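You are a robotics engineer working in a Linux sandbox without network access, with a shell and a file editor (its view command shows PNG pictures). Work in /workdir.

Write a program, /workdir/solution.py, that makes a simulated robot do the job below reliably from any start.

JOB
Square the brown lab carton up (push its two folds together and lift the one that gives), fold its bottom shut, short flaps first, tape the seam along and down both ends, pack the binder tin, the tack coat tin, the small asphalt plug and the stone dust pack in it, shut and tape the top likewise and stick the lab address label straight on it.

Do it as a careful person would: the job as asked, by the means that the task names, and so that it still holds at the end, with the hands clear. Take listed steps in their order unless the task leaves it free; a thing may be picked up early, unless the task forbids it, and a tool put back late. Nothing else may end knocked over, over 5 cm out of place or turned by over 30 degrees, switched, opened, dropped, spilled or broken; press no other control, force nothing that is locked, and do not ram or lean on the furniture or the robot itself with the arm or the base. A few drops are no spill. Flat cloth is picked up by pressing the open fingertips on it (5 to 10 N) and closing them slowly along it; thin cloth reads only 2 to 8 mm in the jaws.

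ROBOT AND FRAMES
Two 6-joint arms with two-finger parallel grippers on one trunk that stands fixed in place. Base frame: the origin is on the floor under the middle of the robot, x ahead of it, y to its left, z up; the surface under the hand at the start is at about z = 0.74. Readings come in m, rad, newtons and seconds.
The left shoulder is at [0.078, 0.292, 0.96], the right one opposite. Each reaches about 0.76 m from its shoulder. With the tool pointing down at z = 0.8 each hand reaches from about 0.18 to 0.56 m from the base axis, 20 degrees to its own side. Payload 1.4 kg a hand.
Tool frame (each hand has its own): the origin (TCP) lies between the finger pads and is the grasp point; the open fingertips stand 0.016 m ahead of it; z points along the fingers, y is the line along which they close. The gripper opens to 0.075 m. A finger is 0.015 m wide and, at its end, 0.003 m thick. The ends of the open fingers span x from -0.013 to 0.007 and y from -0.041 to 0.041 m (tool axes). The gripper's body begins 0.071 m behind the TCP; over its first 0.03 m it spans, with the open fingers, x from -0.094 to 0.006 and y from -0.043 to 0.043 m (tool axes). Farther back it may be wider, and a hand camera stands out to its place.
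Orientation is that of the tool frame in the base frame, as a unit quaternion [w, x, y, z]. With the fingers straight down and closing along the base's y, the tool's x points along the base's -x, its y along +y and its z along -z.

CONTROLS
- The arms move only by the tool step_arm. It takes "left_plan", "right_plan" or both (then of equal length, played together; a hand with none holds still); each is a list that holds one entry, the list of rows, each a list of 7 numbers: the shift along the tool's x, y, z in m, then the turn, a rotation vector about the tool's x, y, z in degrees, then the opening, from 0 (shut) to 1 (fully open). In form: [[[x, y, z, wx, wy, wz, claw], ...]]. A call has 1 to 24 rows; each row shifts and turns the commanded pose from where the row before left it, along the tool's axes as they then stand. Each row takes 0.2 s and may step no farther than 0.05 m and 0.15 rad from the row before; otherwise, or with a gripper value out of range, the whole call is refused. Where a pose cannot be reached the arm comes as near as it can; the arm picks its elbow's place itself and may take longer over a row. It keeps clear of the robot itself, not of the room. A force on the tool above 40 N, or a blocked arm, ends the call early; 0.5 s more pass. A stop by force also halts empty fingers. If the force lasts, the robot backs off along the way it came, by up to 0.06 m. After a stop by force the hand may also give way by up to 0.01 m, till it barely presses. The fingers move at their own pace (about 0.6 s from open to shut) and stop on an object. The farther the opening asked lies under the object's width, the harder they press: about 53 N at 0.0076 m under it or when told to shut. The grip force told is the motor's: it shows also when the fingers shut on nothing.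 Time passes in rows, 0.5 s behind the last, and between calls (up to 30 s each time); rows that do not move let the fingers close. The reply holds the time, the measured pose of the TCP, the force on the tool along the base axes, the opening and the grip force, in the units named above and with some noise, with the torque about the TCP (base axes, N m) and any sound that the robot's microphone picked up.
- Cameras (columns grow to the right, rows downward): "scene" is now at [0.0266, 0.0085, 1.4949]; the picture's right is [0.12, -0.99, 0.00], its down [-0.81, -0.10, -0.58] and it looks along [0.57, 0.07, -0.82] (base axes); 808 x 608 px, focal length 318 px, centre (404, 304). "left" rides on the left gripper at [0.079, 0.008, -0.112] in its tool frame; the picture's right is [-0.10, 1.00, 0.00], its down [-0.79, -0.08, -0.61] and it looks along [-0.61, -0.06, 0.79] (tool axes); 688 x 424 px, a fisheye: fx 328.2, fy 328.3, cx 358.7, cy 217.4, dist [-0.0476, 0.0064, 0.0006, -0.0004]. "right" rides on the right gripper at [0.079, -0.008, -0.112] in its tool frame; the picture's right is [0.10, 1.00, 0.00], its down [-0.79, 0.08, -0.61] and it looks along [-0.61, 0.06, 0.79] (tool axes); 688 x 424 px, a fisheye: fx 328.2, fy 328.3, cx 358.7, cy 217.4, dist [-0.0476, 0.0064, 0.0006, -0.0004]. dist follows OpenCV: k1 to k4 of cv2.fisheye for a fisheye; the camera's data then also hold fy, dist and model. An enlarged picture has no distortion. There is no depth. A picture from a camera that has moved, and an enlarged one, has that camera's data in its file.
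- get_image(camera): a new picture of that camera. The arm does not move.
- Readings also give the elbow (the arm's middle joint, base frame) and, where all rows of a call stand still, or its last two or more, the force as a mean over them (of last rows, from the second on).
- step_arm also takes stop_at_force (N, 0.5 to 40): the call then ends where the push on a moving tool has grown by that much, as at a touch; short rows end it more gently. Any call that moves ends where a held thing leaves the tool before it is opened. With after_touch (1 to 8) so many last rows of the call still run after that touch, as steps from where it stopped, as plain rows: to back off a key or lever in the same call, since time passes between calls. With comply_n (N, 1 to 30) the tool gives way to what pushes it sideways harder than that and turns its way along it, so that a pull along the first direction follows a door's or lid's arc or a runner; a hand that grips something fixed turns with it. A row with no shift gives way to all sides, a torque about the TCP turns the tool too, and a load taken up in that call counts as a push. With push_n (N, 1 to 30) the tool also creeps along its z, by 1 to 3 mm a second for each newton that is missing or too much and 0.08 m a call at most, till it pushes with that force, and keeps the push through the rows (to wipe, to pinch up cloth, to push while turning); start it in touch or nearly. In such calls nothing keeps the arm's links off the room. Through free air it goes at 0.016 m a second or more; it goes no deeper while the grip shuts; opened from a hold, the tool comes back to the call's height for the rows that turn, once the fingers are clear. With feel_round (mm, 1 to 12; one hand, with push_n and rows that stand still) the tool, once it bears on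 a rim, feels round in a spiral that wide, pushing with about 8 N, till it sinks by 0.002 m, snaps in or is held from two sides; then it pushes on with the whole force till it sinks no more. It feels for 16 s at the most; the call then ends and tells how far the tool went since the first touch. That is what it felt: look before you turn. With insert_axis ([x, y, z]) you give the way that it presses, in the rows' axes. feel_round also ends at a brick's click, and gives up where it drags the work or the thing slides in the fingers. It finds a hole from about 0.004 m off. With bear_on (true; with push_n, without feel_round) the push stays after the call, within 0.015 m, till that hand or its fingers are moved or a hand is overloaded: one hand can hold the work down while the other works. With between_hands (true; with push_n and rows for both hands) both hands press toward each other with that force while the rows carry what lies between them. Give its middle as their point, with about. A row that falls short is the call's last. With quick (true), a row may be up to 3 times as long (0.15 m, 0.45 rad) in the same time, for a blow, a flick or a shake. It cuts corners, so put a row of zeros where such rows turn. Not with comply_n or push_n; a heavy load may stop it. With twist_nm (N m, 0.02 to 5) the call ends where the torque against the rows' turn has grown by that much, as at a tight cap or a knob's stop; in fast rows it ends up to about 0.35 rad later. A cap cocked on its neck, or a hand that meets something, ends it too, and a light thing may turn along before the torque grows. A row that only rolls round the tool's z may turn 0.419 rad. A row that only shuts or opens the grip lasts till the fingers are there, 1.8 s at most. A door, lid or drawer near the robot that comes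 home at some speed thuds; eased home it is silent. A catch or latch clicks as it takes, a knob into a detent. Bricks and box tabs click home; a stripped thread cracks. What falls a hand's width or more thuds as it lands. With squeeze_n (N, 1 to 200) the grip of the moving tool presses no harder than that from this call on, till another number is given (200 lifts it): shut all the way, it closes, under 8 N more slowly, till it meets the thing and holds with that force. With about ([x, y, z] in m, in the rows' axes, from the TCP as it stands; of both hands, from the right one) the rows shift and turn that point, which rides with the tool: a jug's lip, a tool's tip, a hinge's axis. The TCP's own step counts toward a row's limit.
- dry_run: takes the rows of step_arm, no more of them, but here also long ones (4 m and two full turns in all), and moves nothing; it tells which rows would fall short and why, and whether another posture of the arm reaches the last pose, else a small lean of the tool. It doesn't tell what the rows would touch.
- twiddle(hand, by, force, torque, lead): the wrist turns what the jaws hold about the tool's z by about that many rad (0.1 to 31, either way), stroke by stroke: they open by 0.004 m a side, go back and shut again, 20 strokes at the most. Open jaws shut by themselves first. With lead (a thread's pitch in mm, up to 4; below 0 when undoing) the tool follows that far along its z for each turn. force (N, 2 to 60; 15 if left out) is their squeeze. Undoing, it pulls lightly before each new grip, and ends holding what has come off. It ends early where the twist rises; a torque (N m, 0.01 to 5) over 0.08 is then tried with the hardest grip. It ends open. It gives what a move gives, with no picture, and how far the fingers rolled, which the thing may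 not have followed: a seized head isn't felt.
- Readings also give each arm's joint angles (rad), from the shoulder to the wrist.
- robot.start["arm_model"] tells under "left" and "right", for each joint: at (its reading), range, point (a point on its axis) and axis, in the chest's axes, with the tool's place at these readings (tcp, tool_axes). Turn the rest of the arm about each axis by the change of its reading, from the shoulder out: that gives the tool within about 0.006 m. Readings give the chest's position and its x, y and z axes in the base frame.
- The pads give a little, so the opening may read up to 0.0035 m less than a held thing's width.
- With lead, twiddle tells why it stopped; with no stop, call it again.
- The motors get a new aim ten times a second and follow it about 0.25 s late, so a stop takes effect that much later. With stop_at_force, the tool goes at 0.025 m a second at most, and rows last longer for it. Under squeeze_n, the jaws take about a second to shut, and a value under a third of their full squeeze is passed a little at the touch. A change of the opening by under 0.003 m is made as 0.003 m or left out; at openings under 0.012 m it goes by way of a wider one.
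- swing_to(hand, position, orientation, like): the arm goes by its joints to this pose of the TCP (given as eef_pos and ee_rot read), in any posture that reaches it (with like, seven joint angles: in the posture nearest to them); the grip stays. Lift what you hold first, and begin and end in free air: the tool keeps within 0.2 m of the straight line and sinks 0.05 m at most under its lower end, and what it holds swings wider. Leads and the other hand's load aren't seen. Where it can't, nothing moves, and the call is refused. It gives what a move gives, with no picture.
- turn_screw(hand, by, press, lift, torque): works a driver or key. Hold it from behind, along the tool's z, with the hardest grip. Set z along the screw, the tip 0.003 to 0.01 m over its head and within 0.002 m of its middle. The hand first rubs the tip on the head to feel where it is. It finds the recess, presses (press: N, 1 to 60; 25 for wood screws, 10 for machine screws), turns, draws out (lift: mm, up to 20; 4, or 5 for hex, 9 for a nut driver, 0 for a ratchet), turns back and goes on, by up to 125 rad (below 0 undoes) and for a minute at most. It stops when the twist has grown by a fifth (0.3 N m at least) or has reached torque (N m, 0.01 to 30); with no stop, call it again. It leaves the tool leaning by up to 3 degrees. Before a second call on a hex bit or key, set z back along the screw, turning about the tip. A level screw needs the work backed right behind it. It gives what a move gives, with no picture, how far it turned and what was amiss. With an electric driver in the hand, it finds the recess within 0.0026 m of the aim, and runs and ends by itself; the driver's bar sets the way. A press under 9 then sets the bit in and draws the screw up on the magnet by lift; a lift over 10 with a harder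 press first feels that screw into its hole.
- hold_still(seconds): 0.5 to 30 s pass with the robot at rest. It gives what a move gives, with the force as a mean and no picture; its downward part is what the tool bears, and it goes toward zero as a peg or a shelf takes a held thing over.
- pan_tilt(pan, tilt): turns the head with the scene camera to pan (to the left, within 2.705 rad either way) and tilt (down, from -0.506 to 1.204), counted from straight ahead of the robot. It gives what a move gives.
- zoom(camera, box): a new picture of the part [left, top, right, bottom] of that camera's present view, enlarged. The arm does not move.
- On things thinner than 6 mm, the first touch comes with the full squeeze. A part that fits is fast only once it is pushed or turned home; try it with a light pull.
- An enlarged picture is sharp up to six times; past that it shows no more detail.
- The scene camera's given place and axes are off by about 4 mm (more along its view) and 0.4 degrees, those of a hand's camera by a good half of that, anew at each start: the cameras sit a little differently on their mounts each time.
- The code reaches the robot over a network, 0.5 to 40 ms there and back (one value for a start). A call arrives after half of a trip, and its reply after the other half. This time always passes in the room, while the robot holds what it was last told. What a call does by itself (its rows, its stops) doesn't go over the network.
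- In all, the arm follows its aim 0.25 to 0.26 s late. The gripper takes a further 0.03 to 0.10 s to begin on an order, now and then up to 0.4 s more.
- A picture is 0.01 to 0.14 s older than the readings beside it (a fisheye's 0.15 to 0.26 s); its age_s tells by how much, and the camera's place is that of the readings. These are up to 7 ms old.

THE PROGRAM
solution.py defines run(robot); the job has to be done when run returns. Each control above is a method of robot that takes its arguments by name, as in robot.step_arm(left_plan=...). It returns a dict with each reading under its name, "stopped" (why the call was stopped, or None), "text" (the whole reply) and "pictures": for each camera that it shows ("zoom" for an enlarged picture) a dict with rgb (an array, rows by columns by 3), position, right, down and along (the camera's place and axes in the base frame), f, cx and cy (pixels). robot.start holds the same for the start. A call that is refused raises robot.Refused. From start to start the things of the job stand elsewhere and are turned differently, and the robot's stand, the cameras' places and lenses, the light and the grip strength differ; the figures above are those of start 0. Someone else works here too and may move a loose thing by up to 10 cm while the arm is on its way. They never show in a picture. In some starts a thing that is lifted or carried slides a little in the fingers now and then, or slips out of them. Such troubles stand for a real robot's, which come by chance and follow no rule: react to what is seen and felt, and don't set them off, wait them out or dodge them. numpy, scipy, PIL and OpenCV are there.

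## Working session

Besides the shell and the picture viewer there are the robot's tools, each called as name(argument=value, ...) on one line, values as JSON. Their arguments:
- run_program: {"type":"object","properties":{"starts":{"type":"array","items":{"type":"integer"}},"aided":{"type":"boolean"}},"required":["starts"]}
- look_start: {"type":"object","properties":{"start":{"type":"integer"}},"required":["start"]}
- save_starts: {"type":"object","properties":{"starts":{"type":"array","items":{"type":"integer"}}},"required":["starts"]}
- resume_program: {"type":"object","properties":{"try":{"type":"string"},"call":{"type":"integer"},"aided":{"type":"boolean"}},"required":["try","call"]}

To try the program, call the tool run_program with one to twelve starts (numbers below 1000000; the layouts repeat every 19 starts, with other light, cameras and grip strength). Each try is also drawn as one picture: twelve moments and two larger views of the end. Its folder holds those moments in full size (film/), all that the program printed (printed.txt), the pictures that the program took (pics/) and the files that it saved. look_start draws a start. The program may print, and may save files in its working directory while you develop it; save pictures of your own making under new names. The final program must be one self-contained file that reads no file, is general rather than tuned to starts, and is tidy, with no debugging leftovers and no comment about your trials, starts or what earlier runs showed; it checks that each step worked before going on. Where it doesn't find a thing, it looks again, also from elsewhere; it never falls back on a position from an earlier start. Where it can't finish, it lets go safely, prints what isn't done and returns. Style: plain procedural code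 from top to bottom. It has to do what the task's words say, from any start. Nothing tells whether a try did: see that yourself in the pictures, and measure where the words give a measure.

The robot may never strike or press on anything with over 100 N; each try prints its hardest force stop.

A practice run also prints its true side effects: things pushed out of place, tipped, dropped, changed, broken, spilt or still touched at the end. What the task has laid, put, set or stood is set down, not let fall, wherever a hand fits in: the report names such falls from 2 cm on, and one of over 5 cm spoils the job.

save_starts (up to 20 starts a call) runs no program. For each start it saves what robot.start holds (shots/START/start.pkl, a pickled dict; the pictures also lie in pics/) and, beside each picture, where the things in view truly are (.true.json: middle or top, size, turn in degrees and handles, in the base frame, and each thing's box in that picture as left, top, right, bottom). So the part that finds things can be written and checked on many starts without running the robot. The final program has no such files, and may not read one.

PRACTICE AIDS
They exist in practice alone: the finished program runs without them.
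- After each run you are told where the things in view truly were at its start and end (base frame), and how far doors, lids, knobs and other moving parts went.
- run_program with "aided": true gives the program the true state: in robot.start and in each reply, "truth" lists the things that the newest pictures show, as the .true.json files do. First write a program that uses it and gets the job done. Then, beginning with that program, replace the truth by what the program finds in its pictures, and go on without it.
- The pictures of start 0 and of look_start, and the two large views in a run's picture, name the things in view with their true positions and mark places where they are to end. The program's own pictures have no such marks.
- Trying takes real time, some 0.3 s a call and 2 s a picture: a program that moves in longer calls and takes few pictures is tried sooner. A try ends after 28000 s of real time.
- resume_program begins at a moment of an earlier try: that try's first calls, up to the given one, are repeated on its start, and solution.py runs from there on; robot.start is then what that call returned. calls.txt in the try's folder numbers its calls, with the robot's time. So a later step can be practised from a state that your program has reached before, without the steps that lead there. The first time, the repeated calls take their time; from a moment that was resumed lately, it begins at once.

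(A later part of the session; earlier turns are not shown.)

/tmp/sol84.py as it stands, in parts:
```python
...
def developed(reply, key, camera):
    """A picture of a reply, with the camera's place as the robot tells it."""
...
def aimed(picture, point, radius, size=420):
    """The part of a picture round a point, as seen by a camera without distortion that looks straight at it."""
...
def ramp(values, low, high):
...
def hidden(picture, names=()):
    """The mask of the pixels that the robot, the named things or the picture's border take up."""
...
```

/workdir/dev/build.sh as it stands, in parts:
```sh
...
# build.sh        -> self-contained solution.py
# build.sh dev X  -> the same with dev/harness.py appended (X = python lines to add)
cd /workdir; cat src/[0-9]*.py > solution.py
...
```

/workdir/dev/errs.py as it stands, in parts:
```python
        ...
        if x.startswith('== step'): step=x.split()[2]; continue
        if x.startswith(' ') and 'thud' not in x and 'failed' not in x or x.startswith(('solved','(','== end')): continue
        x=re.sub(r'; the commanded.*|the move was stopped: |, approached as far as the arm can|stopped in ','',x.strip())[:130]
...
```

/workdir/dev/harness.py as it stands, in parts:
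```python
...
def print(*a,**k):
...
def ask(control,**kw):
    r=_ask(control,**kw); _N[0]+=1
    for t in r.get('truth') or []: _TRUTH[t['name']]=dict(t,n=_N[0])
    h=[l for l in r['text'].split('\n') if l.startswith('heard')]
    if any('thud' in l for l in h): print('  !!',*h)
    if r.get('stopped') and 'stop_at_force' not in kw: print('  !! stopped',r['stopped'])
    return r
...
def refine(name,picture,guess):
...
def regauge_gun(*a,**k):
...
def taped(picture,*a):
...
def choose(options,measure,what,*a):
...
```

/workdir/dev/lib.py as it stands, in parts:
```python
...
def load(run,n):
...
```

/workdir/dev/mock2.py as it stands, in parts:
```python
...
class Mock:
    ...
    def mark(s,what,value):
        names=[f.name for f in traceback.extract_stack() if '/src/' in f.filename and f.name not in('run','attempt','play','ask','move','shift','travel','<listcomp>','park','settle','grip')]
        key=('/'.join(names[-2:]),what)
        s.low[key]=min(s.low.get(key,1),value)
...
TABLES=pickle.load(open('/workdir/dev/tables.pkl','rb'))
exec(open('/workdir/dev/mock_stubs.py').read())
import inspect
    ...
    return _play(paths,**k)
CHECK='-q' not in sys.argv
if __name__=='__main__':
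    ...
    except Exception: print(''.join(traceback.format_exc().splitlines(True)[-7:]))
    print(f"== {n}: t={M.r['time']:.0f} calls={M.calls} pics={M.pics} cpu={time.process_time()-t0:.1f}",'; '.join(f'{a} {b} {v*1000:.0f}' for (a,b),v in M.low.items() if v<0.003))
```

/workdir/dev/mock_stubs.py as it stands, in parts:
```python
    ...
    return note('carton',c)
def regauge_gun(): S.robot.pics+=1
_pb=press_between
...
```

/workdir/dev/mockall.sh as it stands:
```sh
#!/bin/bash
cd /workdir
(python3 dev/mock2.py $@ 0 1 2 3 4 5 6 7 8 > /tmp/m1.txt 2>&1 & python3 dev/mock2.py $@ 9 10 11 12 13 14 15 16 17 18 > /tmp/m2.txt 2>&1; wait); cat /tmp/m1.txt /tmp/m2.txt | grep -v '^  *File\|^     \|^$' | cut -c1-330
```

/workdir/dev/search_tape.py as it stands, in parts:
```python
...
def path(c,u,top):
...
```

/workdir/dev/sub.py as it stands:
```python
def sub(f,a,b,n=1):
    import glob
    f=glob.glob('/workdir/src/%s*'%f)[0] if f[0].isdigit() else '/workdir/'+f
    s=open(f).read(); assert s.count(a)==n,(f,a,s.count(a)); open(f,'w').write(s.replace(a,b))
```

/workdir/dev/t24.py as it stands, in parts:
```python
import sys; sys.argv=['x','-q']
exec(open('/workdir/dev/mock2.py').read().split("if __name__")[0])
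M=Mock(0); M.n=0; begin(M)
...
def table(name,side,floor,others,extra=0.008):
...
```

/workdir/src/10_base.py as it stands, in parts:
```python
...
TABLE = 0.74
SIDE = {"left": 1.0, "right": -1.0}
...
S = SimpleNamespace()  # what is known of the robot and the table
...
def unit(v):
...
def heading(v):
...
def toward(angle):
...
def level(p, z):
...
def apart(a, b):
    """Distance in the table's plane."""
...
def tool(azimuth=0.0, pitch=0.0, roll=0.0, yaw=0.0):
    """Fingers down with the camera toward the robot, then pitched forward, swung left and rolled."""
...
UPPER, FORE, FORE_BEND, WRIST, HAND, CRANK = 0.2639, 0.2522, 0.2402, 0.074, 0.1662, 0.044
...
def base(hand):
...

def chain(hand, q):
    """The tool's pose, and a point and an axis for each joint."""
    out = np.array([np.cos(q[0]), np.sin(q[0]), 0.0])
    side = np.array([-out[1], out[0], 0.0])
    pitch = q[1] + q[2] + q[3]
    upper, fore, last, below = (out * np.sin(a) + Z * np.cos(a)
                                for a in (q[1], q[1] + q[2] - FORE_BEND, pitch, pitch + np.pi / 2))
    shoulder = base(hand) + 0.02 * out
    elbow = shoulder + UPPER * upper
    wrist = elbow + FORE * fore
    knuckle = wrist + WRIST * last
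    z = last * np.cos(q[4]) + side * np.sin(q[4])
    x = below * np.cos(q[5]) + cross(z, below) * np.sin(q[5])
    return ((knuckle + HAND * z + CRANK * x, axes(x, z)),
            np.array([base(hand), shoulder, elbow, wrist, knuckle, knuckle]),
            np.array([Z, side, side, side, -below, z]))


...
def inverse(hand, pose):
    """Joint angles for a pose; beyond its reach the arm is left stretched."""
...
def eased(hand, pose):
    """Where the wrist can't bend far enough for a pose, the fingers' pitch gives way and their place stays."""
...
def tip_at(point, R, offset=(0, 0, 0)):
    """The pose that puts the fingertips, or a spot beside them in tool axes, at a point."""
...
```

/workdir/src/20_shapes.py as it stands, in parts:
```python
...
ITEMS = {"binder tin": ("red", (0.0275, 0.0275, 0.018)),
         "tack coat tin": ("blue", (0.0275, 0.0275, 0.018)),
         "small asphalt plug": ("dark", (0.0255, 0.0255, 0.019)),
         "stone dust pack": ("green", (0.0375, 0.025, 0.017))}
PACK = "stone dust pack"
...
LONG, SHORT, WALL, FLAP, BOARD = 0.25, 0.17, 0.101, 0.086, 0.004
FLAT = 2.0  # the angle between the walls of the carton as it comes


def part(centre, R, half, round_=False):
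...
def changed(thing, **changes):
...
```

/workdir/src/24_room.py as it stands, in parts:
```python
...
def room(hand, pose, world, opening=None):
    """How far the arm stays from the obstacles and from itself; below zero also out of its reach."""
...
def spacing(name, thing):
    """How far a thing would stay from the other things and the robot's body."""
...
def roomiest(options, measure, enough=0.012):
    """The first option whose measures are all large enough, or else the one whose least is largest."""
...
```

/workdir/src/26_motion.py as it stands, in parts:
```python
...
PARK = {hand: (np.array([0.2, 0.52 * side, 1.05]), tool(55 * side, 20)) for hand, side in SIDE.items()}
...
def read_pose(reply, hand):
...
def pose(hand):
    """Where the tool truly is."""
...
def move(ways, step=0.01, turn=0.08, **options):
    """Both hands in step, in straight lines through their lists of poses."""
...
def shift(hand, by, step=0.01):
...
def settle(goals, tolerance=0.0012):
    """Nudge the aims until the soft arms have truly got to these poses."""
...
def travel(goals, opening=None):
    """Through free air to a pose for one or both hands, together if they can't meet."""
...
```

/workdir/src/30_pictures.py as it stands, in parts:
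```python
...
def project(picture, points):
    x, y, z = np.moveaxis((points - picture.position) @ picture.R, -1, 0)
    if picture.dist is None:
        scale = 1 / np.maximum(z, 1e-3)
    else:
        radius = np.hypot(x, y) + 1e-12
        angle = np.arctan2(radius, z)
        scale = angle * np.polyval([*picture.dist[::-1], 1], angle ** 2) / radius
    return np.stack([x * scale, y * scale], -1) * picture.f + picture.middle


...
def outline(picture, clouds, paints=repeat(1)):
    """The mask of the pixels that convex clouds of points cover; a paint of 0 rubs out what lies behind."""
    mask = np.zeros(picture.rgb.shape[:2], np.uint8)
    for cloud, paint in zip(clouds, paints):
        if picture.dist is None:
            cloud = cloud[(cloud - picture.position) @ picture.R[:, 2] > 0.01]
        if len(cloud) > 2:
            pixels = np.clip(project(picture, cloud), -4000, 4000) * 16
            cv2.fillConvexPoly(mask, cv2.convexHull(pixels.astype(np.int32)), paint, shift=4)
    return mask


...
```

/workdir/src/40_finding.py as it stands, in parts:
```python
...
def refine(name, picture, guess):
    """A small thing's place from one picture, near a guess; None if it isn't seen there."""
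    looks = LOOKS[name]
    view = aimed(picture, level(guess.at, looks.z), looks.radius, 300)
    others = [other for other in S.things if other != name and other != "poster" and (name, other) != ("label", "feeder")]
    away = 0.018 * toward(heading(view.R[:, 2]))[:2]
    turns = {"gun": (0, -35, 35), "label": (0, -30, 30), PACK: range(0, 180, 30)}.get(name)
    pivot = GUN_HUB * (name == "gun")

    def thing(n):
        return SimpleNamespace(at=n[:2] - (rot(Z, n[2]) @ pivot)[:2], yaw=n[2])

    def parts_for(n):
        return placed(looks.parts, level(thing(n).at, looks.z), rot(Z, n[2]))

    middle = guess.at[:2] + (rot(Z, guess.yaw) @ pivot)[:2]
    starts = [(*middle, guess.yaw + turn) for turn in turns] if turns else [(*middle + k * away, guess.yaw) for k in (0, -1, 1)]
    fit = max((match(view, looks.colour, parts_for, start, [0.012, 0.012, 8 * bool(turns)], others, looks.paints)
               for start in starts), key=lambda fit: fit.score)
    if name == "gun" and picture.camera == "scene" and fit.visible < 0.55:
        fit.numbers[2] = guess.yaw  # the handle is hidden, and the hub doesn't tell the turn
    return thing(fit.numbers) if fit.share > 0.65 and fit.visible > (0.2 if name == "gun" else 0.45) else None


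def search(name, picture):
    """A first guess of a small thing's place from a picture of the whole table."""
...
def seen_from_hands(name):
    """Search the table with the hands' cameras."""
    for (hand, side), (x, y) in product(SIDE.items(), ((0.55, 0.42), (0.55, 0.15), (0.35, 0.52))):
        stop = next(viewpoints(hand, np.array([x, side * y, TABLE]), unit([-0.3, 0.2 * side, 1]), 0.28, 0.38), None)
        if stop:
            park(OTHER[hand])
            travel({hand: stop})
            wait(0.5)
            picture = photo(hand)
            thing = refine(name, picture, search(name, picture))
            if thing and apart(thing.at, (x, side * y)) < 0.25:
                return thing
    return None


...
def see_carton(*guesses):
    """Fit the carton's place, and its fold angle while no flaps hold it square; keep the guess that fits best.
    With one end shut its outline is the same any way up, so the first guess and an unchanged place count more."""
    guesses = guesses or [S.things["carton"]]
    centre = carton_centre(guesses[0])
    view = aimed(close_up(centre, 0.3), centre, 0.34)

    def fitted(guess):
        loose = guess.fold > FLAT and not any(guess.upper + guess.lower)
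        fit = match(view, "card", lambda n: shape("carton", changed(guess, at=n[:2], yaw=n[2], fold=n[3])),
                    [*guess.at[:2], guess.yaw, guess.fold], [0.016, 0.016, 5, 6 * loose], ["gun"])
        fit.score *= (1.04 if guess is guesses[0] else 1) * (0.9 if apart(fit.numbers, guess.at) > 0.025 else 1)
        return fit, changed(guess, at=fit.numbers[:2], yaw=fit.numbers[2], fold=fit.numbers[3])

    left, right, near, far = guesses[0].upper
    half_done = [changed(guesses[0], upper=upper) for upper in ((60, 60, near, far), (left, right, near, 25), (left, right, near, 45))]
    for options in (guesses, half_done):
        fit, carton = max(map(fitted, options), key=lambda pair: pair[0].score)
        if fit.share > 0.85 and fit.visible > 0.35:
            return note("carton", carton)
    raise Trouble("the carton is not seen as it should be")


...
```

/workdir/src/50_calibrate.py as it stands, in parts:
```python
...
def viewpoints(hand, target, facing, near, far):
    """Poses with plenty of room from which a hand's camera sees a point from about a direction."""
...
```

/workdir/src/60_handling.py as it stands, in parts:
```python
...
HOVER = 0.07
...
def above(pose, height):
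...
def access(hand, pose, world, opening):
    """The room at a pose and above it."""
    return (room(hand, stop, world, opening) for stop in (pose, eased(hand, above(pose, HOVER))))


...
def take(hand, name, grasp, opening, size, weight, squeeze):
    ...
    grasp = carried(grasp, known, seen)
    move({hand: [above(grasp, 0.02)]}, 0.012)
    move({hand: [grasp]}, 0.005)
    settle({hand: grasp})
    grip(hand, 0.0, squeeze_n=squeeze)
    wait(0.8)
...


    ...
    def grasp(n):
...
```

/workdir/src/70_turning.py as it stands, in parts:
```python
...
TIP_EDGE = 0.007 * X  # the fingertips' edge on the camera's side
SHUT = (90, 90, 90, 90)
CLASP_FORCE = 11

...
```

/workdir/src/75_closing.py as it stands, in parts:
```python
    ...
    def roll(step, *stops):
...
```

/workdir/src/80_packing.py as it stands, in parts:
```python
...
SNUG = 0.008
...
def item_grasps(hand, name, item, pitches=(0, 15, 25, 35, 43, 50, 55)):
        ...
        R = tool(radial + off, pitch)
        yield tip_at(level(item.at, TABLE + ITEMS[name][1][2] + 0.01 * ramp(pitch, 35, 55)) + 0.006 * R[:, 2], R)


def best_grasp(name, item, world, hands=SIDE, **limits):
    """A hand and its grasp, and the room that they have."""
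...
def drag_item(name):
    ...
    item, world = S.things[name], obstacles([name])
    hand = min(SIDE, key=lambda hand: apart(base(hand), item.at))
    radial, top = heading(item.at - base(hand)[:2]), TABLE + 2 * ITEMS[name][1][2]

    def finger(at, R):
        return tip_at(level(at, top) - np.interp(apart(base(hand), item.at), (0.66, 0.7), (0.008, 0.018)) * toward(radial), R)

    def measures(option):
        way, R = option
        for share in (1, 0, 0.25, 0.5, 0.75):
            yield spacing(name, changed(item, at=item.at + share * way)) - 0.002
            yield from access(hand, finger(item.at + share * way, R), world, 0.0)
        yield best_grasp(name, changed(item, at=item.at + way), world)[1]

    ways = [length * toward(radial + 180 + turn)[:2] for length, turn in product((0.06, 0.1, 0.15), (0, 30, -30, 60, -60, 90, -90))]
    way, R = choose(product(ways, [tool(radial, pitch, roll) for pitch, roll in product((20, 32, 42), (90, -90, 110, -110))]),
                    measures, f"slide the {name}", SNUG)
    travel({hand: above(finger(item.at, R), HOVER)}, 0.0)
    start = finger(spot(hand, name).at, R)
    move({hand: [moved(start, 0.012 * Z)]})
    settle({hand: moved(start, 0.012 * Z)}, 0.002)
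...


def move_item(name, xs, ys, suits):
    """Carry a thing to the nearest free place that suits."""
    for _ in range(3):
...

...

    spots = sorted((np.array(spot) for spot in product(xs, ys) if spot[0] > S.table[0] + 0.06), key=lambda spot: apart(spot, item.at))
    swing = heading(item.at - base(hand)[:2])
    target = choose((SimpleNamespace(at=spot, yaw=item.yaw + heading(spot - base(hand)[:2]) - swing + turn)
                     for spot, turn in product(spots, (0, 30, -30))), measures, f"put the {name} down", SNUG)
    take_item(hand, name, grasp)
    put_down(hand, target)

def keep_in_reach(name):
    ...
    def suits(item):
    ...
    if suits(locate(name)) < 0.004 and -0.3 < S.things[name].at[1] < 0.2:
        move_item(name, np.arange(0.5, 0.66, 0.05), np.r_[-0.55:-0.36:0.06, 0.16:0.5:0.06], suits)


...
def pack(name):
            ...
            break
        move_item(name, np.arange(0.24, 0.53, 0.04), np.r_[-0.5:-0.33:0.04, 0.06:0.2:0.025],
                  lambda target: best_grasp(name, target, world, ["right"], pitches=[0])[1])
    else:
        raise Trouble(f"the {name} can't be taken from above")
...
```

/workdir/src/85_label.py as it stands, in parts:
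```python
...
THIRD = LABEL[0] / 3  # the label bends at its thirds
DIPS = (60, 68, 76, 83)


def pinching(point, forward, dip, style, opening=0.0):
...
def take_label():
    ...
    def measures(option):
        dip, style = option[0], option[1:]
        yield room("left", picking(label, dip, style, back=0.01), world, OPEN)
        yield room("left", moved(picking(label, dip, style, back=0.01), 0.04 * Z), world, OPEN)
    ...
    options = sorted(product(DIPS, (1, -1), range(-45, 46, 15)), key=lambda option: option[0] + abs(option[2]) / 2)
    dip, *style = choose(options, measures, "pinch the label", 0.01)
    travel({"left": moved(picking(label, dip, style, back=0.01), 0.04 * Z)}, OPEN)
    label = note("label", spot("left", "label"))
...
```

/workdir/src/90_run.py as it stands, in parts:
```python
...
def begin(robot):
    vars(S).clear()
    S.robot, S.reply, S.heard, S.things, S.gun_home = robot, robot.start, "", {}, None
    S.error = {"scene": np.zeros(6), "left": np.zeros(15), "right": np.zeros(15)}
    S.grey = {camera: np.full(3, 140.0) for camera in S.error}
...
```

View /tmp/s.png

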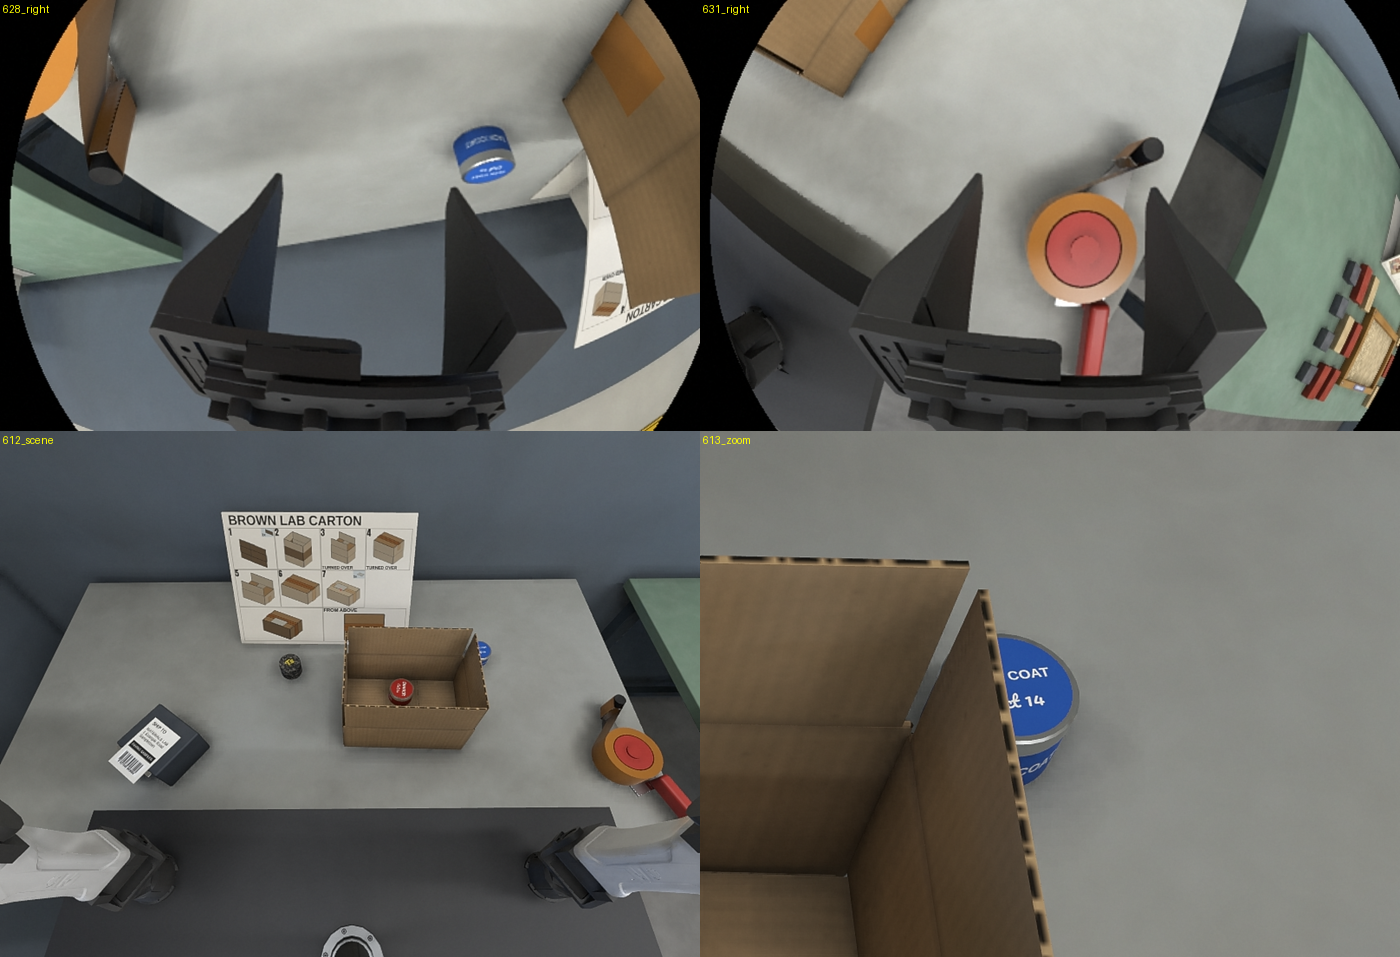

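```bash
cd /workdir; cat > /tmp/a.py <<'E'
import sys,json; sys.path.insert(0,'dev')
exec(open('dev/lib.py').read())
load('086_start146',16)
d=json.load(open('runs/086_start146/pics/628_right.json')); rgb=cv2.imread('runs/086_start146/pics/628_right.png')[...,::-1].copy()
R=Rotation.from_matrix(np.column_stack([d['right'],d['down'],d['along']])).as_matrix()
Rm=np.column_stack([[0.10,1,0],[-0.79,0.08,-0.61],[-0.61,0.06,0.79]]); Rm=Rotation.from_matrix(Rm).as_matrix()
Rt=R@Rm.T; p=np.array(d['position'])-Rt@[0.079,-0.008,-0.112]
q=lambda R:list(np.roll(Rotation.from_matrix(R).as_quat(),1))
pl=S.sent['left']
S.reply={'right_eef_pos':p,'right_ee_rot':q(Rt),'left_eef_pos':pl[0],'left_ee_rot':q(pl[1]),'left_grip_width':0.075,'right_grip_width':0.075}
pic=developed({'pictures':{'right':dict(d,rgb=rgb)}},'right','right')
print({k:v.at for k,v in S.things.items()})
name='tack coat tin'
others=[o for o in S.things if o!=name]
m=hidden(pic,others); m0=hidden(pic,[])
g=search(name,pic); print(g)
th=refine(name,pic,S.things[name]); print(th)
v=aimed(pic,level(S.things[name].at,0.758),0.08,300)
cv2.imwrite('/tmp/1.png',(rgb*(1-0.6*m[...,None]))[...,::-1]); cv2.imwrite('/tmp/2.png',(rgb*(1-0.6*m0[...,None]))[...,::-1]); cv2.imwrite('/tmp/3.png',(v.rgb*(1-0.6*hidden(v,others)[...,None]))[...,::-1])
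E
python3 /tmp/a.py; python3 dev/sheet.py 3 460 /tmp/1.png /tmp/2.png /tmp/3.png
```

```text
{'poster': array([0.589, 0.068]), 'carton': array([ 0.398, -0.114]), 'feeder': array([0.301, 0.388]), 'label': array([0.28 , 0.403]), 'small asphalt plug': array([0.508, 0.144]), 'tack coat tin': array([ 0.55, -0.37]), 'gun': array([ 0.243, -0.577])}
namespace(at=array([ 0.53 , -0.615,  0.758]), yaw=0.0)
namespace(at=array([ 0.542, -0.313]), yaw=np.float64(-11.949462214404813))[ WARN:0@0.624] global loadsave.cpp:1063 imwrite_ Unsupported depth image for selected encoder is fallbacked to CV_8U.
```

View /tmp/s.png

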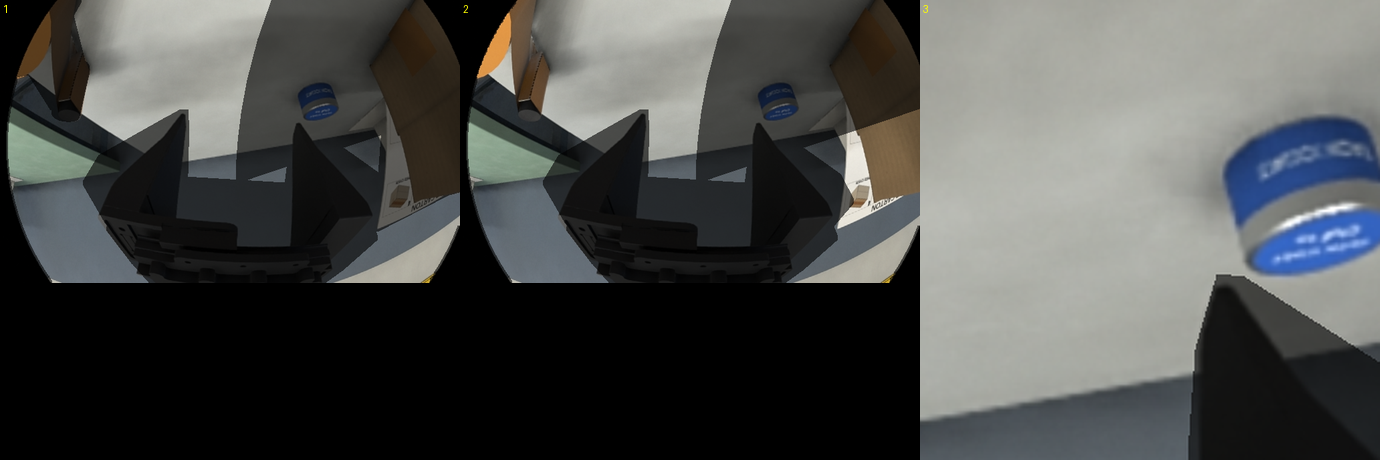

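```bash
cd /workdir; cat > /tmp/e.py <<'E'
import sys; sys.path.insert(0,'dev')
from sub import sub
sub('30','''        if picture.dist is None:
            cloud = cloud[(cloud - picture.position) @ picture.R[:, 2] > 0.01]
''','''        cloud = cloud[(cloud - picture.position) @ picture.R[:, 2] > 0.01]
''')
sub('40','''    return thing(fit.numbers) if fit.share > 0.65 and fit.visible > (0.2 if name == "gun" else 0.45) else None
''','''    enough = 0.2 if name == "gun" or fit.share > 0.88 else 0.45
    return thing(fit.numbers) if fit.share > 0.65 and fit.visible > enough else None
''')
sub('40','''    """Search the table with the hands' cameras."""
    for (hand, side), (x, y) in product(SIDE.items(), ((0.55, 0.42), (0.55, 0.15), (0.35, 0.52))):
        stop = next(viewpoints(hand, np.array([x, side * y, TABLE]), unit([-0.3, 0.2 * side, 1]), 0.28, 0.38), None)
        if stop:
''','''    """Search the table with the hands' cameras, first near where the thing was."""
    regions = [np.array([x, side * y, TABLE]) for side, (x, y) in product((1, -1), ((0.55, 0.42), (0.55, 0.15), (0.35, 0.52)))]
    if name in S.things:
        regions = sorted(regions + [level(S.things[name].at, TABLE)], key=lambda region: apart(region, S.things[name].at))
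    for region in regions:
        hand = nearer_hand(region)
        stop = next(viewpoints(hand, region, unit([-0.3, 0.2 * SIDE[hand], 1]), 0.28, 0.38), None)
        if stop:
''')
sub('40','apart(thing.at, (x, side * y)) < 0.25','apart(thing.at, region) < 0.25')
sub('10','''def chain(hand, q):''','''def nearer_hand(place):
    return "left" if place[1] > 0 else "right"


def chain(hand, q):''')
sub('40','''        if fit.share > 0.85 and fit.visible > 0.35:
''','''        labelled = carton.stance == "upright" and carton.upper == SHUT
        if fit.share > (0.72 if labelled else 0.85) and fit.visible > 0.35:
''')
sub('70','SHUT = (90, 90, 90, 90)\n','')
sub('20','''FLAT = 2.0  # the angle between the walls of the carton as it comes
''','''FLAT = 2.0  # the angle between the walls of the carton as it comes
SHUT = (90, 90, 90, 90)  # the angles of the flaps at a taped end
''')
sub('60','''    """The room at a pose and above it."""
    return (room(hand, stop, world, opening) for stop in (pose, eased(hand, above(pose, HOVER))))
''','''    """The room at a pose and above it. A nearly stretched arm counts as cramped, since it moves and feels poorly."""
    yield 0.03 * (inverse(hand, (pose[0] - S.error[hand][6:9], pose[1]))[2] - FORE_BEND - 0.15)
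    yield from (room(hand, stop, world, opening) for stop in (pose, eased(hand, above(pose, HOVER))))
''')
sub('60','''    move({hand: [above(grasp, 0.02)]}, 0.012)
    move({hand: [grasp]}, 0.005)
    settle({hand: grasp})
''','''    move({hand: [above(grasp, 0.04)]}, 0.012)
    settle({hand: above(grasp, 0.04)}, 0.002)
    shift(hand, grasp[0] - above(grasp, 0.04)[0], 0.006)
    settle({hand: grasp})
''')
sub('80','''        yield tip_at(level(item.at, TABLE + ITEMS[name][1][2] + 0.01 * ramp(pitch, 35, 55)) + 0.006 * R[:, 2], R)
''','''        beyond = (0.004 if name == PACK else 0.014) * ramp(pitch, 10, 40) * toward(radial + off)
        yield tip_at(level(item.at, TABLE + 0.012 + 0.012 * ramp(pitch, 35, 55)) + beyond, R)
''')
sub('80','''    hand = min(SIDE, key=lambda hand: apart(base(hand), item.at))
    radial, top = heading(item.at - base(hand)[:2]), TABLE + 2 * ITEMS[name][1][2]

    def finger(at, R):
        return tip_at(level(at, top) - np.interp(apart(base(hand), item.at), (0.66, 0.7), (0.008, 0.018)) * toward(radial), R)

    def measures(option):
        way, R = option
        for share in (1, 0, 0.25, 0.5, 0.75):
            yield spacing(name, changed(item, at=item.at + share * way)) - 0.002
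            yield from access(hand, finger(item.at + share * way, R), world, 0.0)
        yield best_grasp(name, changed(item, at=item.at + way), world)[1]

    ways = [length * toward(radial + 180 + turn)[:2] for length, turn in product((0.06, 0.1, 0.15), (0, 30, -30, 60, -60, 90, -90))]
    way, R = choose(product(ways, [tool(radial, pitch, roll) for pitch, roll in product((20, 32, 42), (90, -90, 110, -110))]),
                    measures, f"slide the {name}", SNUG)
    travel({hand: above(finger(item.at, R), HOVER)}, 0.0)
    start = finger(spot(hand, name).at, R)
''','''    hand = nearer_hand(item.at)
    radial, top = heading(item.at - base(hand)[:2]), TABLE + 2 * ITEMS[name][1][2]
    crowded = min(0.002, spacing(name, item) - SNUG - 0.002)

    def finger(at, beyond, R):
        return tip_at(level(at, top) + beyond * toward(radial), R)

    def measures(option):
        way, *style = option
        for share in (0, 1, 0.25, 0.5, 0.75):
            yield from access(hand, finger(item.at + share * way, *style), world, 0.0)
            yield spacing(name, changed(item, at=item.at + share * way)) - crowded
        yield best_grasp(name, changed(item, at=item.at + way), world)[1]

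    ways = [length * toward(radial + 180 + turn)[:2] for length, turn in product((0.06, 0.1, 0.15), (0, 30, -30, 60, -60, 90, -90))]
    slants = [tool(radial, pitch, roll) for pitch, roll in product((20, 32, 42), (90, -90, 110, -110))]
    way, *style = choose(product(ways, (0.006, -0.002, -0.009, -0.015), slants), measures, f"slide the {name}", 0.005)
    travel({hand: above(finger(item.at, *style), HOVER)}, 0.0)
    start = finger(spot(hand, name).at, *style)
''')
sub('80','''def move_item(name, xs, ys, suits):
    """Carry a thing to the nearest free place that suits."""''','''def move_item(name, spots, suits):
    """Carry a thing to the first free spot that suits."""''')
sub('80','''    spots = sorted((np.array(spot) for spot in product(xs, ys) if spot[0] > S.table[0] + 0.06), key=lambda spot: apart(spot, item.at))
    swing = heading(item.at - base(hand)[:2])
    target = choose((SimpleNamespace(at=spot, yaw=item.yaw + heading(spot - base(hand)[:2]) - swing + turn)
                     for spot, turn in product(spots, (0, 30, -30))), measures, f"put the {name} down", SNUG)
''','''    swing = heading(item.at - base(hand)[:2])
    target = choose((SimpleNamespace(at=spot, yaw=item.yaw + heading(spot - base(hand)[:2]) - swing + turn)
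                     for spot, turn in product(np.array(spots), (0, 30, -30)) if spot[0] > S.table[0] + 0.06),
                    measures, f"put the {name} down", SNUG)
''')
sub('80','''        move_item(name, np.arange(0.5, 0.66, 0.05), np.r_[-0.55:-0.36:0.06, 0.16:0.5:0.06], suits)
''','''        spots = product(np.arange(0.5, 0.66, 0.05), np.r_[-0.55:-0.36:0.06, 0.16:0.5:0.06])
        move_item(name, sorted(spots, key=lambda spot: apart(spot, S.things[name].at)), suits)
''')
sub('80','''        move_item(name, np.arange(0.24, 0.53, 0.04), np.r_[-0.5:-0.33:0.04, 0.06:0.2:0.025],
                  lambda target: best_grasp(name, target, world, ["right"], pitches=[0])[1])
''','''        spots = product(np.arange(0.24, 0.53, 0.04), np.r_[-0.5:-0.33:0.04, 0.06:0.2:0.025])
        move_item(name, sorted(spots, key=lambda spot: abs(apart(spot, base("right")) - 0.4) + 0.1 * apart(spot, S.things[name].at)),
                  lambda target: best_grasp(name, target, world, ["right"], pitches=[0])[1])
''')
# label
sub('85','back=0.01)','back=BACK_OFF)',4)
sub('85','DIPS = (60, 68, 76, 83)\n','DIPS = (60, 68, 76, 83)\nBACK_OFF = 0.018  # the lower finger comes down this far from the label\'s end\n')
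sub('85','''    dip, *style = choose(options, measures, "pinch the label", 0.01)
''','''    S.pinches.append(choose([option for option in options if option not in S.pinches[-1:]], measures, "pinch the label", 0.01))
    dip, *style = S.pinches[-1]
''')
sub('90','''    S.robot, S.reply, S.heard, S.things, S.gun_home = robot, robot.start, "", {}, None
''','''    S.robot, S.reply, S.heard, S.things, S.gun_home, S.pinches = robot, robot.start, "", {}, None, []
''')
sub('dev/mock_stubs.py','def regauge_gun(): S.robot.pics+=1','def regauge_gun(*a,**k): S.robot.pics+=1\ndef taped(*a): return True')
sub('dev/harness.py','''    for t in r.get('truth') or []''','''    if control=='step_arm' and len(S.sent)==2 and not r.get('stopped'):
        for h in SIDE:
            if np.linalg.norm(S.aim[h][0]-PARK[h][0])<0.005 and h+'_plan' in kw and len(kw[h+'_plan'][0])<24 and np.linalg.norm(d:=read_pose(r,h)[0]-S.sent[h][0])>0.012: print('  !! drift',h,(d*1000).round())
    for t in r.get('truth') or []''')
sub('dev/errs.py',"'thud' not in x","'thud' not in x and 'drift' not in x")
E
python3 /tmp/e.py && dev/mockall.sh
```

```text
== 0: t=1175 calls=489 pics=120 cpu=20.9 take_gun/take right gun -0; move_item/drag_item right tack coat tin 2; move_item/drag_item right small asphalt plug -15; take_item/take right binder tin 0; take_item/take right tack coat tin 3; take_item/take right stone dust pack -0; take_item/take left stone dust pack 2; stick_label/tak
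   choose put the stone dust pack down 6 
== 1: t=1145 calls=473 pics=119 cpu=19.1 take_gun/take right gun -0; take_item/take left stone dust pack -2; take_item/take right stone dust pack 0; take_item/take right binder tin 1; move_item/drag_item left stone dust pack -14; stick_label/take_label left label 1
== 2: t=1125 calls=459 pics=116 cpu=19.9 take_gun/take right gun 1; take_item/take left stone dust pack 0; take_item/take right tack coat tin 0; take_item/take right stone dust pack 2; stick_label/take_label left label 0
== 3: t=1136 calls=466 pics=117 cpu=24.5 take_gun/take right gun 0; take_item/take left stone dust pack 1; take_item/take right stone dust pack 2; stick_label/take_label left label 1
== 4: t=1135 calls=470 pics=117 cpu=18.4 take_gun/take right gun -0; take_item/take right stone dust pack 0; stick_label/take_label left label 1
== 5: t=1101 calls=451 pics=114 cpu=17.5 take_gun/take right gun 0; take_item/take right tack coat tin 1; take_item/take right small asphalt plug 2; take_item/take left stone dust pack 0; stick_label/take_label left label 0
== 6: t=1135 calls=469 pics=117 cpu=18.4 take_gun/take right gun -0; take_item/take left stone dust pack 2; take_item/take right small asphalt plug 0; take_item/take right stone dust pack -1; take_item/take right binder tin 0; stick_label/take_label left label 1
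== 7: t=1167 calls=481 pics=118 cpu=21.7 take_gun/take right gun -0; bring_carton/carry_carton left feeder 1; tape_seam/roll right label -0; take_item/take left binder tin 1; take_item/take left stone dust pack 3; take_item/take right stone dust pack -2; take_item/take right binder tin 1; stick_label/take_label left label 0
   choose pinch the label 7 
== 8: t=1153 calls=479 pics=117 cpu=17.7 take_gun/take right gun 0; take_item/take left stone dust pack 0; take_item/take right tack coat tin 3; take_item/take right small asphalt plug 1; take_item/take right stone dust pack 3; stick_label/take_label left feeder 0; stick_label/take_label left label -0
== 9: t=1131 calls=468 pics=117 cpu=20.1 take_gun/take right gun -0; take_item/take left stone dust pack 1; take_item/take right tack coat tin 1; take_item/take right stone dust pack -1; take_item/take right binder tin 0; stick_label/take_label left label -0
== 10: t=1131 calls=462 pics=116 cpu=23.9 take_gun/take right gun 1; take_item/take right small asphalt plug 1; take_item/take right stone dust pack 2; take_item/take left binder tin 2; take_item/take left stone dust pack -0; stick_label/take_label left label -0
== 11: t=1124 calls=462 pics=117 cpu=19.5 take_gun/take right gun 0; take_item/take left stone dust pack -1; take_item/take right stone dust pack -0; take_item/take right binder tin 1; stick_label/take_label left label -0
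== 12: t=1145 calls=470 pics=118 cpu=20.0 take_gun/take right gun -0; take_item/take right tack coat tin 1; take_item/take right stone dust pack 3; take_item/take left stone dust pack -0; move_item/drag_item left stone dust pack -14; stick_label/take_label left label 1
== 13: t=1133 calls=466 pics=116 cpu=18.4 take_gun/take right gun 1; take_item/take right tack coat tin 1; take_item/take left stone dust pack 2; stick_label/take_label left label 0
   choose carry the carton 6 
   choose carry the carton 5 
== 14: t=1150 calls=473 pics=117 cpu=22.5 take_gun/take right gun 0; take_item/take right binder tin 0; take_item/take right stone dust pack 1; stick_label/take_label left label 1
== 15: t=1145 calls=471 pics=119 cpu=19.1 take_gun/take right gun 0; take_item/take left stone dust pack -1; take_item/take right tack coat tin 1; move_item/drag_item left feeder -8; move_item/drag_item left stone dust pack -14; stick_label/take_label left label -0
== 16: t=1130 calls=469 pics=117 cpu=17.5 take_gun/take right gun -0; take_item/take left label 3; take_item/take left binder tin 2; take_item/take left stone dust pack 1; take_item/take right stone dust pack -0; take_item/take right binder tin 1; stick_label/take_label left label 1
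   choose carry the carton 6 
== 17: t=1124 calls=456 pics=115 cpu=20.3 take_gun/take right gun -0; bring_carton/carry_carton left feeder -0; take_item/take left stone dust pack -1; take_item/take right tack coat tin 2; take_item/take right stone dust pack 3; stick_label/take_label left label -0
== 18: t=1110 calls=452 pics=114 cpu=18.0 take_gun/take right gun 0; take_item/take right tack coat tin 2; take_item/take right small asphalt plug 0; take_item/take right stone dust pack -1; take_item/take left stone dust pack 2; stick_label/take_label left label 0
```

```bash
cd /workdir; cat > /tmp/a.py <<'E'
import sys; sys.argv=['x','7','14','17']
src=open('/workdir/dev/mock2.py').read().replace("key=('/'.join(names[-2:]),what)","key=('/'.join(names[-2:])+str([f.lineno for f in traceback.extract_stack() if f.name=='tape_seam']),what)").replace("if v<0.003","if v<0.012 and 'take' not in a")
exec(src)
E
python3 /tmp/a.py; grep -n "roll(0" src/75_closing.py
```

```text
== 7: t=1167 calls=481 pics=118 cpu=24.2 move_gun/put_down[] right gun 11; turn_carton/carry_carton[] left limit 9; turn_carton/carry_carton[] right limit 8; turn_carton/carry_carton[] left feeder 10; turn_carton[] right limit 11; bring_carton/carry_carton[] left feeder 1; fold_flaps/fold_short_flaps[] right limit 8; fold_flaps/fold_short_flaps[] arms 11; fold_flaps/fold_long_flap[] right limit 11; bring_carton/carry_carton[4] left feeder 6; tape_seam/hold_long_flaps[8] left limit 9; tape_seam/roll[70] right feeder 8; tape_seam/roll[70] right label 1; tape_seam/roll[71] right feeder 8; tape_seam/roll[71] right label -0; tape_seam[73] left limit 11; tape_seam/put_down[77] right gun 12; pack/bring_carton[] left limit 11; move_item/put_down[] left binder tin 10; pack[] right limit 8; move_item/put_down[] right tack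 coat tin 11
   choose carry the carton 6 
   choose carry the carton 5 
== 14: t=1150 calls=473 pics=117 cpu=26.2 [] left limit 10; move_gun/put_down[] right gun 11; move_item/put_down[] right tack coat tin 10; move_item/put_down[] right binder tin 10; square_carton/break_folds[] left feeder 11; turn_carton/carry_carton[] left limit 10; turn_carton/carry_carton[] right limit 8; turn_carton[] right limit 9; bring_carton/carry_carton[] left feeder 7; fold_flaps/fold_short_flaps[] right limit 7; fold_flaps/fold_short_flaps[] arms 11; fold_flaps/fold_long_flap[] right limit 11; tape_seam/hold_long_flaps[8] left limit 9; tape_seam[65] arms 8; tape_seam/roll[67] arms 10; tape_seam/roll[68] arms 8; tape_seam/roll[70] arms 7; pack[] right limit 8
   choose carry the carton 6 
== 17: t=1124 calls=456 pics=115 cpu=21.6 move_gun/put_down[] right gun 11; turn_carton/carry_carton[] right limit 8; turn_carton/carry_carton[] left feeder 11; turn_carton[] right limit 9; bring_carton/carry_carton[] left feeder -0; fold_flaps/fold_short_flaps[] right limit 8; fold_flaps/fold_short_flaps[] arms 11; fold_flaps/fold_long_flap[] right limit 11; bring_carton/carry_carton[4] left feeder 9; tape_seam/hold_long_flaps[8] left limit 9; tape_seam[65] arms 8; tape_seam/roll[67] arms 10; tape_seam/roll[68] arms 8; tape_seam/roll[70] arms 7; move_item/put_down[] left small asphalt plug 12; move_item/put_down[] left binder tin 9; pack[] right limit 8; stick_label/lay_label[] arms 6
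183:    roll(0.006, gun(wall + 0.02, -0.014, -5), gun(wall, -0.014, -5, -4 * u))
184:    roll(0.004, gun(wall, 0.031, -5, 0.5 * Z - 4 * u), gun(wall - 0.004, top, -5, 0.5 * Z - 1.5 * u))
187:    roll(0.005, gun(0.118, top + 0.005, -5))
189:    roll(0.005, gun(0.118, top, -5, -8 * Z))
190:    roll(0.006, gun(halfway, top, -5, -9 * Z - u))
195:    roll(0.008, gun(-0.04, top, 35, -8 * Z - u))
196:    roll(0.008, gun(-0.105, top, min(lead, 85), -6 * Z))
197:    roll(0.004, gun(-0.15, top - 0.003, lead, -3.5 * Z))
198:    roll(0.004, gun(-0.157, top - 0.021, lead))
202:    roll(0.004, gun(-0.152, top - 0.043, lead))
203:    roll(0.004, press(0.004 - wall, -0.043, lead))
205:    roll(0.004, press(felt, -0.043, lead), press(felt, -0.076, lead))
206:    roll(0.006, gun(-0.165, top - 0.08, lead))
209:    roll(0.012, gun(-0.175, 0.01, 35), gun(-0.17, 0.11, 22))
210:    roll(0.03, gun(0.1, 0.11, 0))
```

```bash
cd /workdir; cat > /tmp/a.py <<'E'
import sys; sys.argv=['x','-q','7','17','14']
src=open('/workdir/dev/mock2.py').read().replace("CHECK='-q'","""_c2=choose
def choose(options,measure,what,*a):
    options=list(options); o=_c2(options,measure,what,*a)
    if 'left wall' in what:
        print('chosen',o,np.round(np.array(list(measure(o)))*1000))
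        for lead in (98,92,85,78,70):
            b,f=roomiest([x for x in options if x[0]==lead],lambda x:list(measure(x))[1:],0.028); print('  ',b,np.round(np.array(list(measure(b)))*1000))
    return o
CHECK='-q'""").replace("if v<0.003","if v<-1")
exec(src)
E
python3 /tmp/a.py
```

```text
chosen (98, 0, -0.035, -20) [35. 30. 43. 40. 66. 33.]
   (98, 0, -0.035, -20) [35. 30. 43. 40. 66. 33.]
   (92, -0.02, -0.012, -10) [50. 17. 28. 33. 58. 19.]
   (85, -0.02, -0.035, -20) [75. 16. 19. 29. 40. 12.]
   (78, -0.02, -0.035, -20) [76.  6. 12. 21. 33. 12.]
   (70, -0.045, -0.035, -20) [79.  1. 13. 25. 28.  0.]
chosen (85, -0.02, -0.012, -20) [13. 22. 29. 44. 57. 19.]
   (98, 0, -0.012, -20) [-15.  50.  57.  72.  87.  40.]
   (92, 0, -0.012, -20) [-9. 32. 49. 61. 80. 39.]
   (85, -0.02, -0.012, -20) [13. 22. 29. 44. 57. 19.]
   (78, -0.02, -0.012, -20) [31.  8. 17. 29. 39. 19.]
   (70, -0.045, 0.035, -10) [41.  6. 13. 25. 32.  6.]
== 7: t=1167 calls=481 pics=118 cpu=19.6 
chosen (92, -0.02, -0.012, -10) [44. 17. 28. 33. 58. 19.]
   (98, 0, -0.035, -20) [13. 30. 43. 40. 66. 33.]
   (92, -0.02, -0.012, -10) [44. 17. 28. 33. 58. 19.]
   (85, -0.02, -0.035, -20) [73. 16. 19. 29. 40. 12.]
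   (78, -0.02, -0.035, -20) [76.  6. 12. 21. 33. 12.]
   (70, -0.045, -0.035, -20) [79.  1. 13. 25. 28.  0.]
chosen (78, -0.02, -0.012, -20) [19.  8. 17. 29. 39. 19.]
   (98, 0, -0.012, -20) [-15.  50.  57.  72.  87.  40.]
   (92, 0, -0.012, -20) [-10.  32.  49.  61.  80.  39.]
   (85, -0.02, -0.012, -20) [ 0. 22. 29. 44. 57. 19.]
   (78, -0.02, -0.012, -20) [19.  8. 17. 29. 39. 19.]
   (70, -0.045, 0.035, -10) [41.  6. 13. 25. 32.  6.]
   choose carry the carton 6 
== 17: t=1124 calls=456 pics=115 cpu=17.2 
chosen (92, -0.02, -0.012, -10) [44. 17. 28. 33. 58. 19.]
   (98, 0, -0.035, -20) [13. 30. 43. 40. 66. 33.]
   (92, -0.02, -0.012, -10) [44. 17. 28. 33. 58. 19.]
   (85, -0.02, -0.035, -20) [70. 16. 19. 29. 40. 12.]
   (78, -0.02, -0.035, -20) [76.  6. 12. 21. 33. 12.]
   (70, -0.045, -0.035, -20) [79.  1. 13. 25. 28.  0.]
   choose carry the carton 6 
chosen (78, -0.02, -0.012, -20) [13.  8. 17. 29. 39. 19.]
   (98, 0, -0.012, -20) [-15.  50.  57.  72.  87.  40.]
   (92, 0, -0.012, -20) [-21.  32.  49.  61.  80.  39.]
   (85, -0.02, -0.012, -20) [-10.  22.  29.  44.  57.  19.]
   (78, -0.02, -0.012, -20) [13.  8. 17. 29. 39. 19.]
   (70, -0.045, 0.035, -10) [34.  6. 13. 25. 32.  6.]
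   choose carry the carton 5 
== 14: t=1150 calls=473 pics=117 cpu=19.7 
```

```bash
cd /workdir; sed -i 's/^exec(src)/import os\nsrc=src.replace("CHECK=\x27-q\x27","def taping_places(c): return places(c,float(os.environ[\x27TX\x27]),float(os.environ[\x27TY\x27]))\\nCHECK=\x27-q\x27").replace("if v<-1","if v<0.012 and \x27tape\x27 in a").replace("for lead in (98,92,85,78,70)","for lead in (92,85,78)")\nexec(src)/; s/,\x2717\x27,\x2714\x27/,\x2714\x27/' /tmp/a.py; (TX=0.41 TY=-0.18 python3 /tmp/a.py > /tmp/o1 &  TX=0.41 TY=-0.2 python3 /tmp/a.py >/tmp/o2; wait); cat /tmp/o1 /tmp/o2
```

```text
chosen (98, -0.02, -0.035, -20) [34. 14. 32. 41. 64. 15.]
   (92, -0.02, -0.035, -20) [49.  7. 19. 33. 52. 14.]
   (85, -0.02, -0.035, -20) [78.  4.  7. 24. 36. 13.]
   (78, -0.045, -0.012, -20) [81.  5. 21. 14. 39.  0.]
   choose tape the left wall 4 [85 -0.02 0.035 -20]
chosen (85, -0.02, 0.035, -20) [19.  4. 20. 20. 43. 18.]
   (92, -0.02, 0.035, -20) [-10.  15.  38.  30.  55.  19.]
   (85, -0.02, 0.035, -20) [19.  4. 20. 20. 43. 18.]
   (78, -0.045, -0.012, -20) [33.  3.  9. 21. 29.  3.]
== 7: t=1166 calls=482 pics=118 cpu=19.7 tape_seam/bring_carton left limit 11; tape_seam/bring_carton right limit 10; tape_seam left limit 11
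chosen (98, -0.02, -0.035, -20) [13. 14. 32. 41. 64. 15.]
   (92, -0.02, -0.035, -20) [43.  7. 19. 33. 52. 14.]
   (85, -0.02, -0.035, -20) [72.  4.  7. 24. 36. 13.]
   (78, -0.045, -0.012, -20) [81.  5. 21. 14. 39.  0.]
   choose carry the carton 6 
   choose tape the left wall 3 [78 -0.045 -0.012 -20]
chosen (78, -0.045, -0.012, -20) [19.  3.  9. 21. 29.  3.]
   (92, -0.02, 0.035, -20) [-21.  15.  38.  30.  55.  19.]
   (85, -0.02, 0.035, -20) [-8.  4. 20. 20. 43. 18.]
   (78, -0.045, -0.012, -20) [19.  3.  9. 21. 29.  3.]
   choose carry the carton 5 
== 14: t=1149 calls=473 pics=117 cpu=20.2 tape_seam/bring_carton right limit 10; tape_seam left limit 11
   choose tape the left wall 5 [98 -0.045 -0.012 -20]
chosen (98, -0.045, -0.012, -20) [32. 14. 34. 37. 62.  5.]
   (92, -0.045, -0.012, -20) [49. 10. 23. 31. 50.  3.]
   (85, -0.045, -0.012, -20) [79.  9. 16. 18. 39.  1.]
   (78, -0.045, -0.035, -20) [85.  5.  6. 18. 22. -3.]
   choose tape the left wall -2 [85 -0.045 0.035 -20]
    if attempt(step, *arguments):
       ~~~~~~~^^^^^^^^^^^^^^^^^^
  File "<string>", line 44, in attempt
  File "/src/tape_seam", line 41, in tape_seam
  File "<string>", line 83, in choose
  File "<string>", line 35, in choose
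Trouble: no room to tape the left wall

== 7: t=940 calls=392 pics=98 cpu=15.2 tape_seam/bring_carton right limit 10; tape_seam left limit 11
   choose tape the left wall 5 [98 -0.045 -0.012 -20]
chosen (98, -0.045, -0.012, -20) [13. 14. 34. 37. 62.  5.]
   (92, -0.045, -0.012, -20) [43. 10. 23. 31. 50.  3.]
   (85, -0.045, -0.012, -20) [75.  9. 16. 18. 39.  1.]
   (78, -0.045, -0.035, -20) [85.  5.  6. 18. 22. -3.]
   choose carry the carton 6 
   choose tape the left wall -2 [78 -0.045 0.035 -20]
    if attempt(step, *arguments):
       ~~~~~~~^^^^^^^^^^^^^^^^^^
  File "<string>", line 44, in attempt
  File "/src/tape_seam", line 41, in tape_seam
  File "<string>", line 83, in choose
  File "<string>", line 35, in choose
Trouble: no room to tape the left wall

== 14: t=932 calls=388 pics=97 cpu=14.7 tape_seam/bring_carton right limit 10; tape_seam left limit 11
```

```bash
cd /workdir; grep -H "choose tape the left wall" runs/08[0-8]*/log.txt | sed 's/.*start\([0-9]*\).*wall/\1/' | awk '{print $2}' | sort | uniq -c; grep -H "choose tape the left wall \[7" runs/08[0-8]*/log.txt | head
```

```text
      6 85
      4 [77
      7 [78
     14 [85
      7 [92
      6 [98
runs/084_start114/log.txt:779 1122   choose tape the left wall [77 0.04 25] 22
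runs/084_start114/log.txt:833 1235   choose tape the left wall [77 0.04 25] 21
runs/084_start114/log.txt:889 1349   choose tape the left wall [77 0.04 25] 21
runs/084_start114/log.txt:920 1391   choose tape the left wall [77 0.04 25] 21
runs/086_start136/log.txt:566 1026   choose tape the left wall [78 -0.02 0.035 -20] 19
runs/086_start141/log.txt:612 1083   choose tape the left wall [78 -0.02 0.035 -10] 9
runs/086_start141/log.txt:669 1201   choose tape the left wall [78 -0.02 -0.035 -20] 9
runs/086_start143/log.txt:662 1177   choose tape the left wall [78 -0.02 -0.035 -20] 13
runs/086_start148/log.txt:768 1315   choose tape the left wall [78 -0.02 -0.012 -20] 24
runs/086_start150/log.txt:691 1195   choose tape the left wall [78 -0.02 0.035 -20] 15
```

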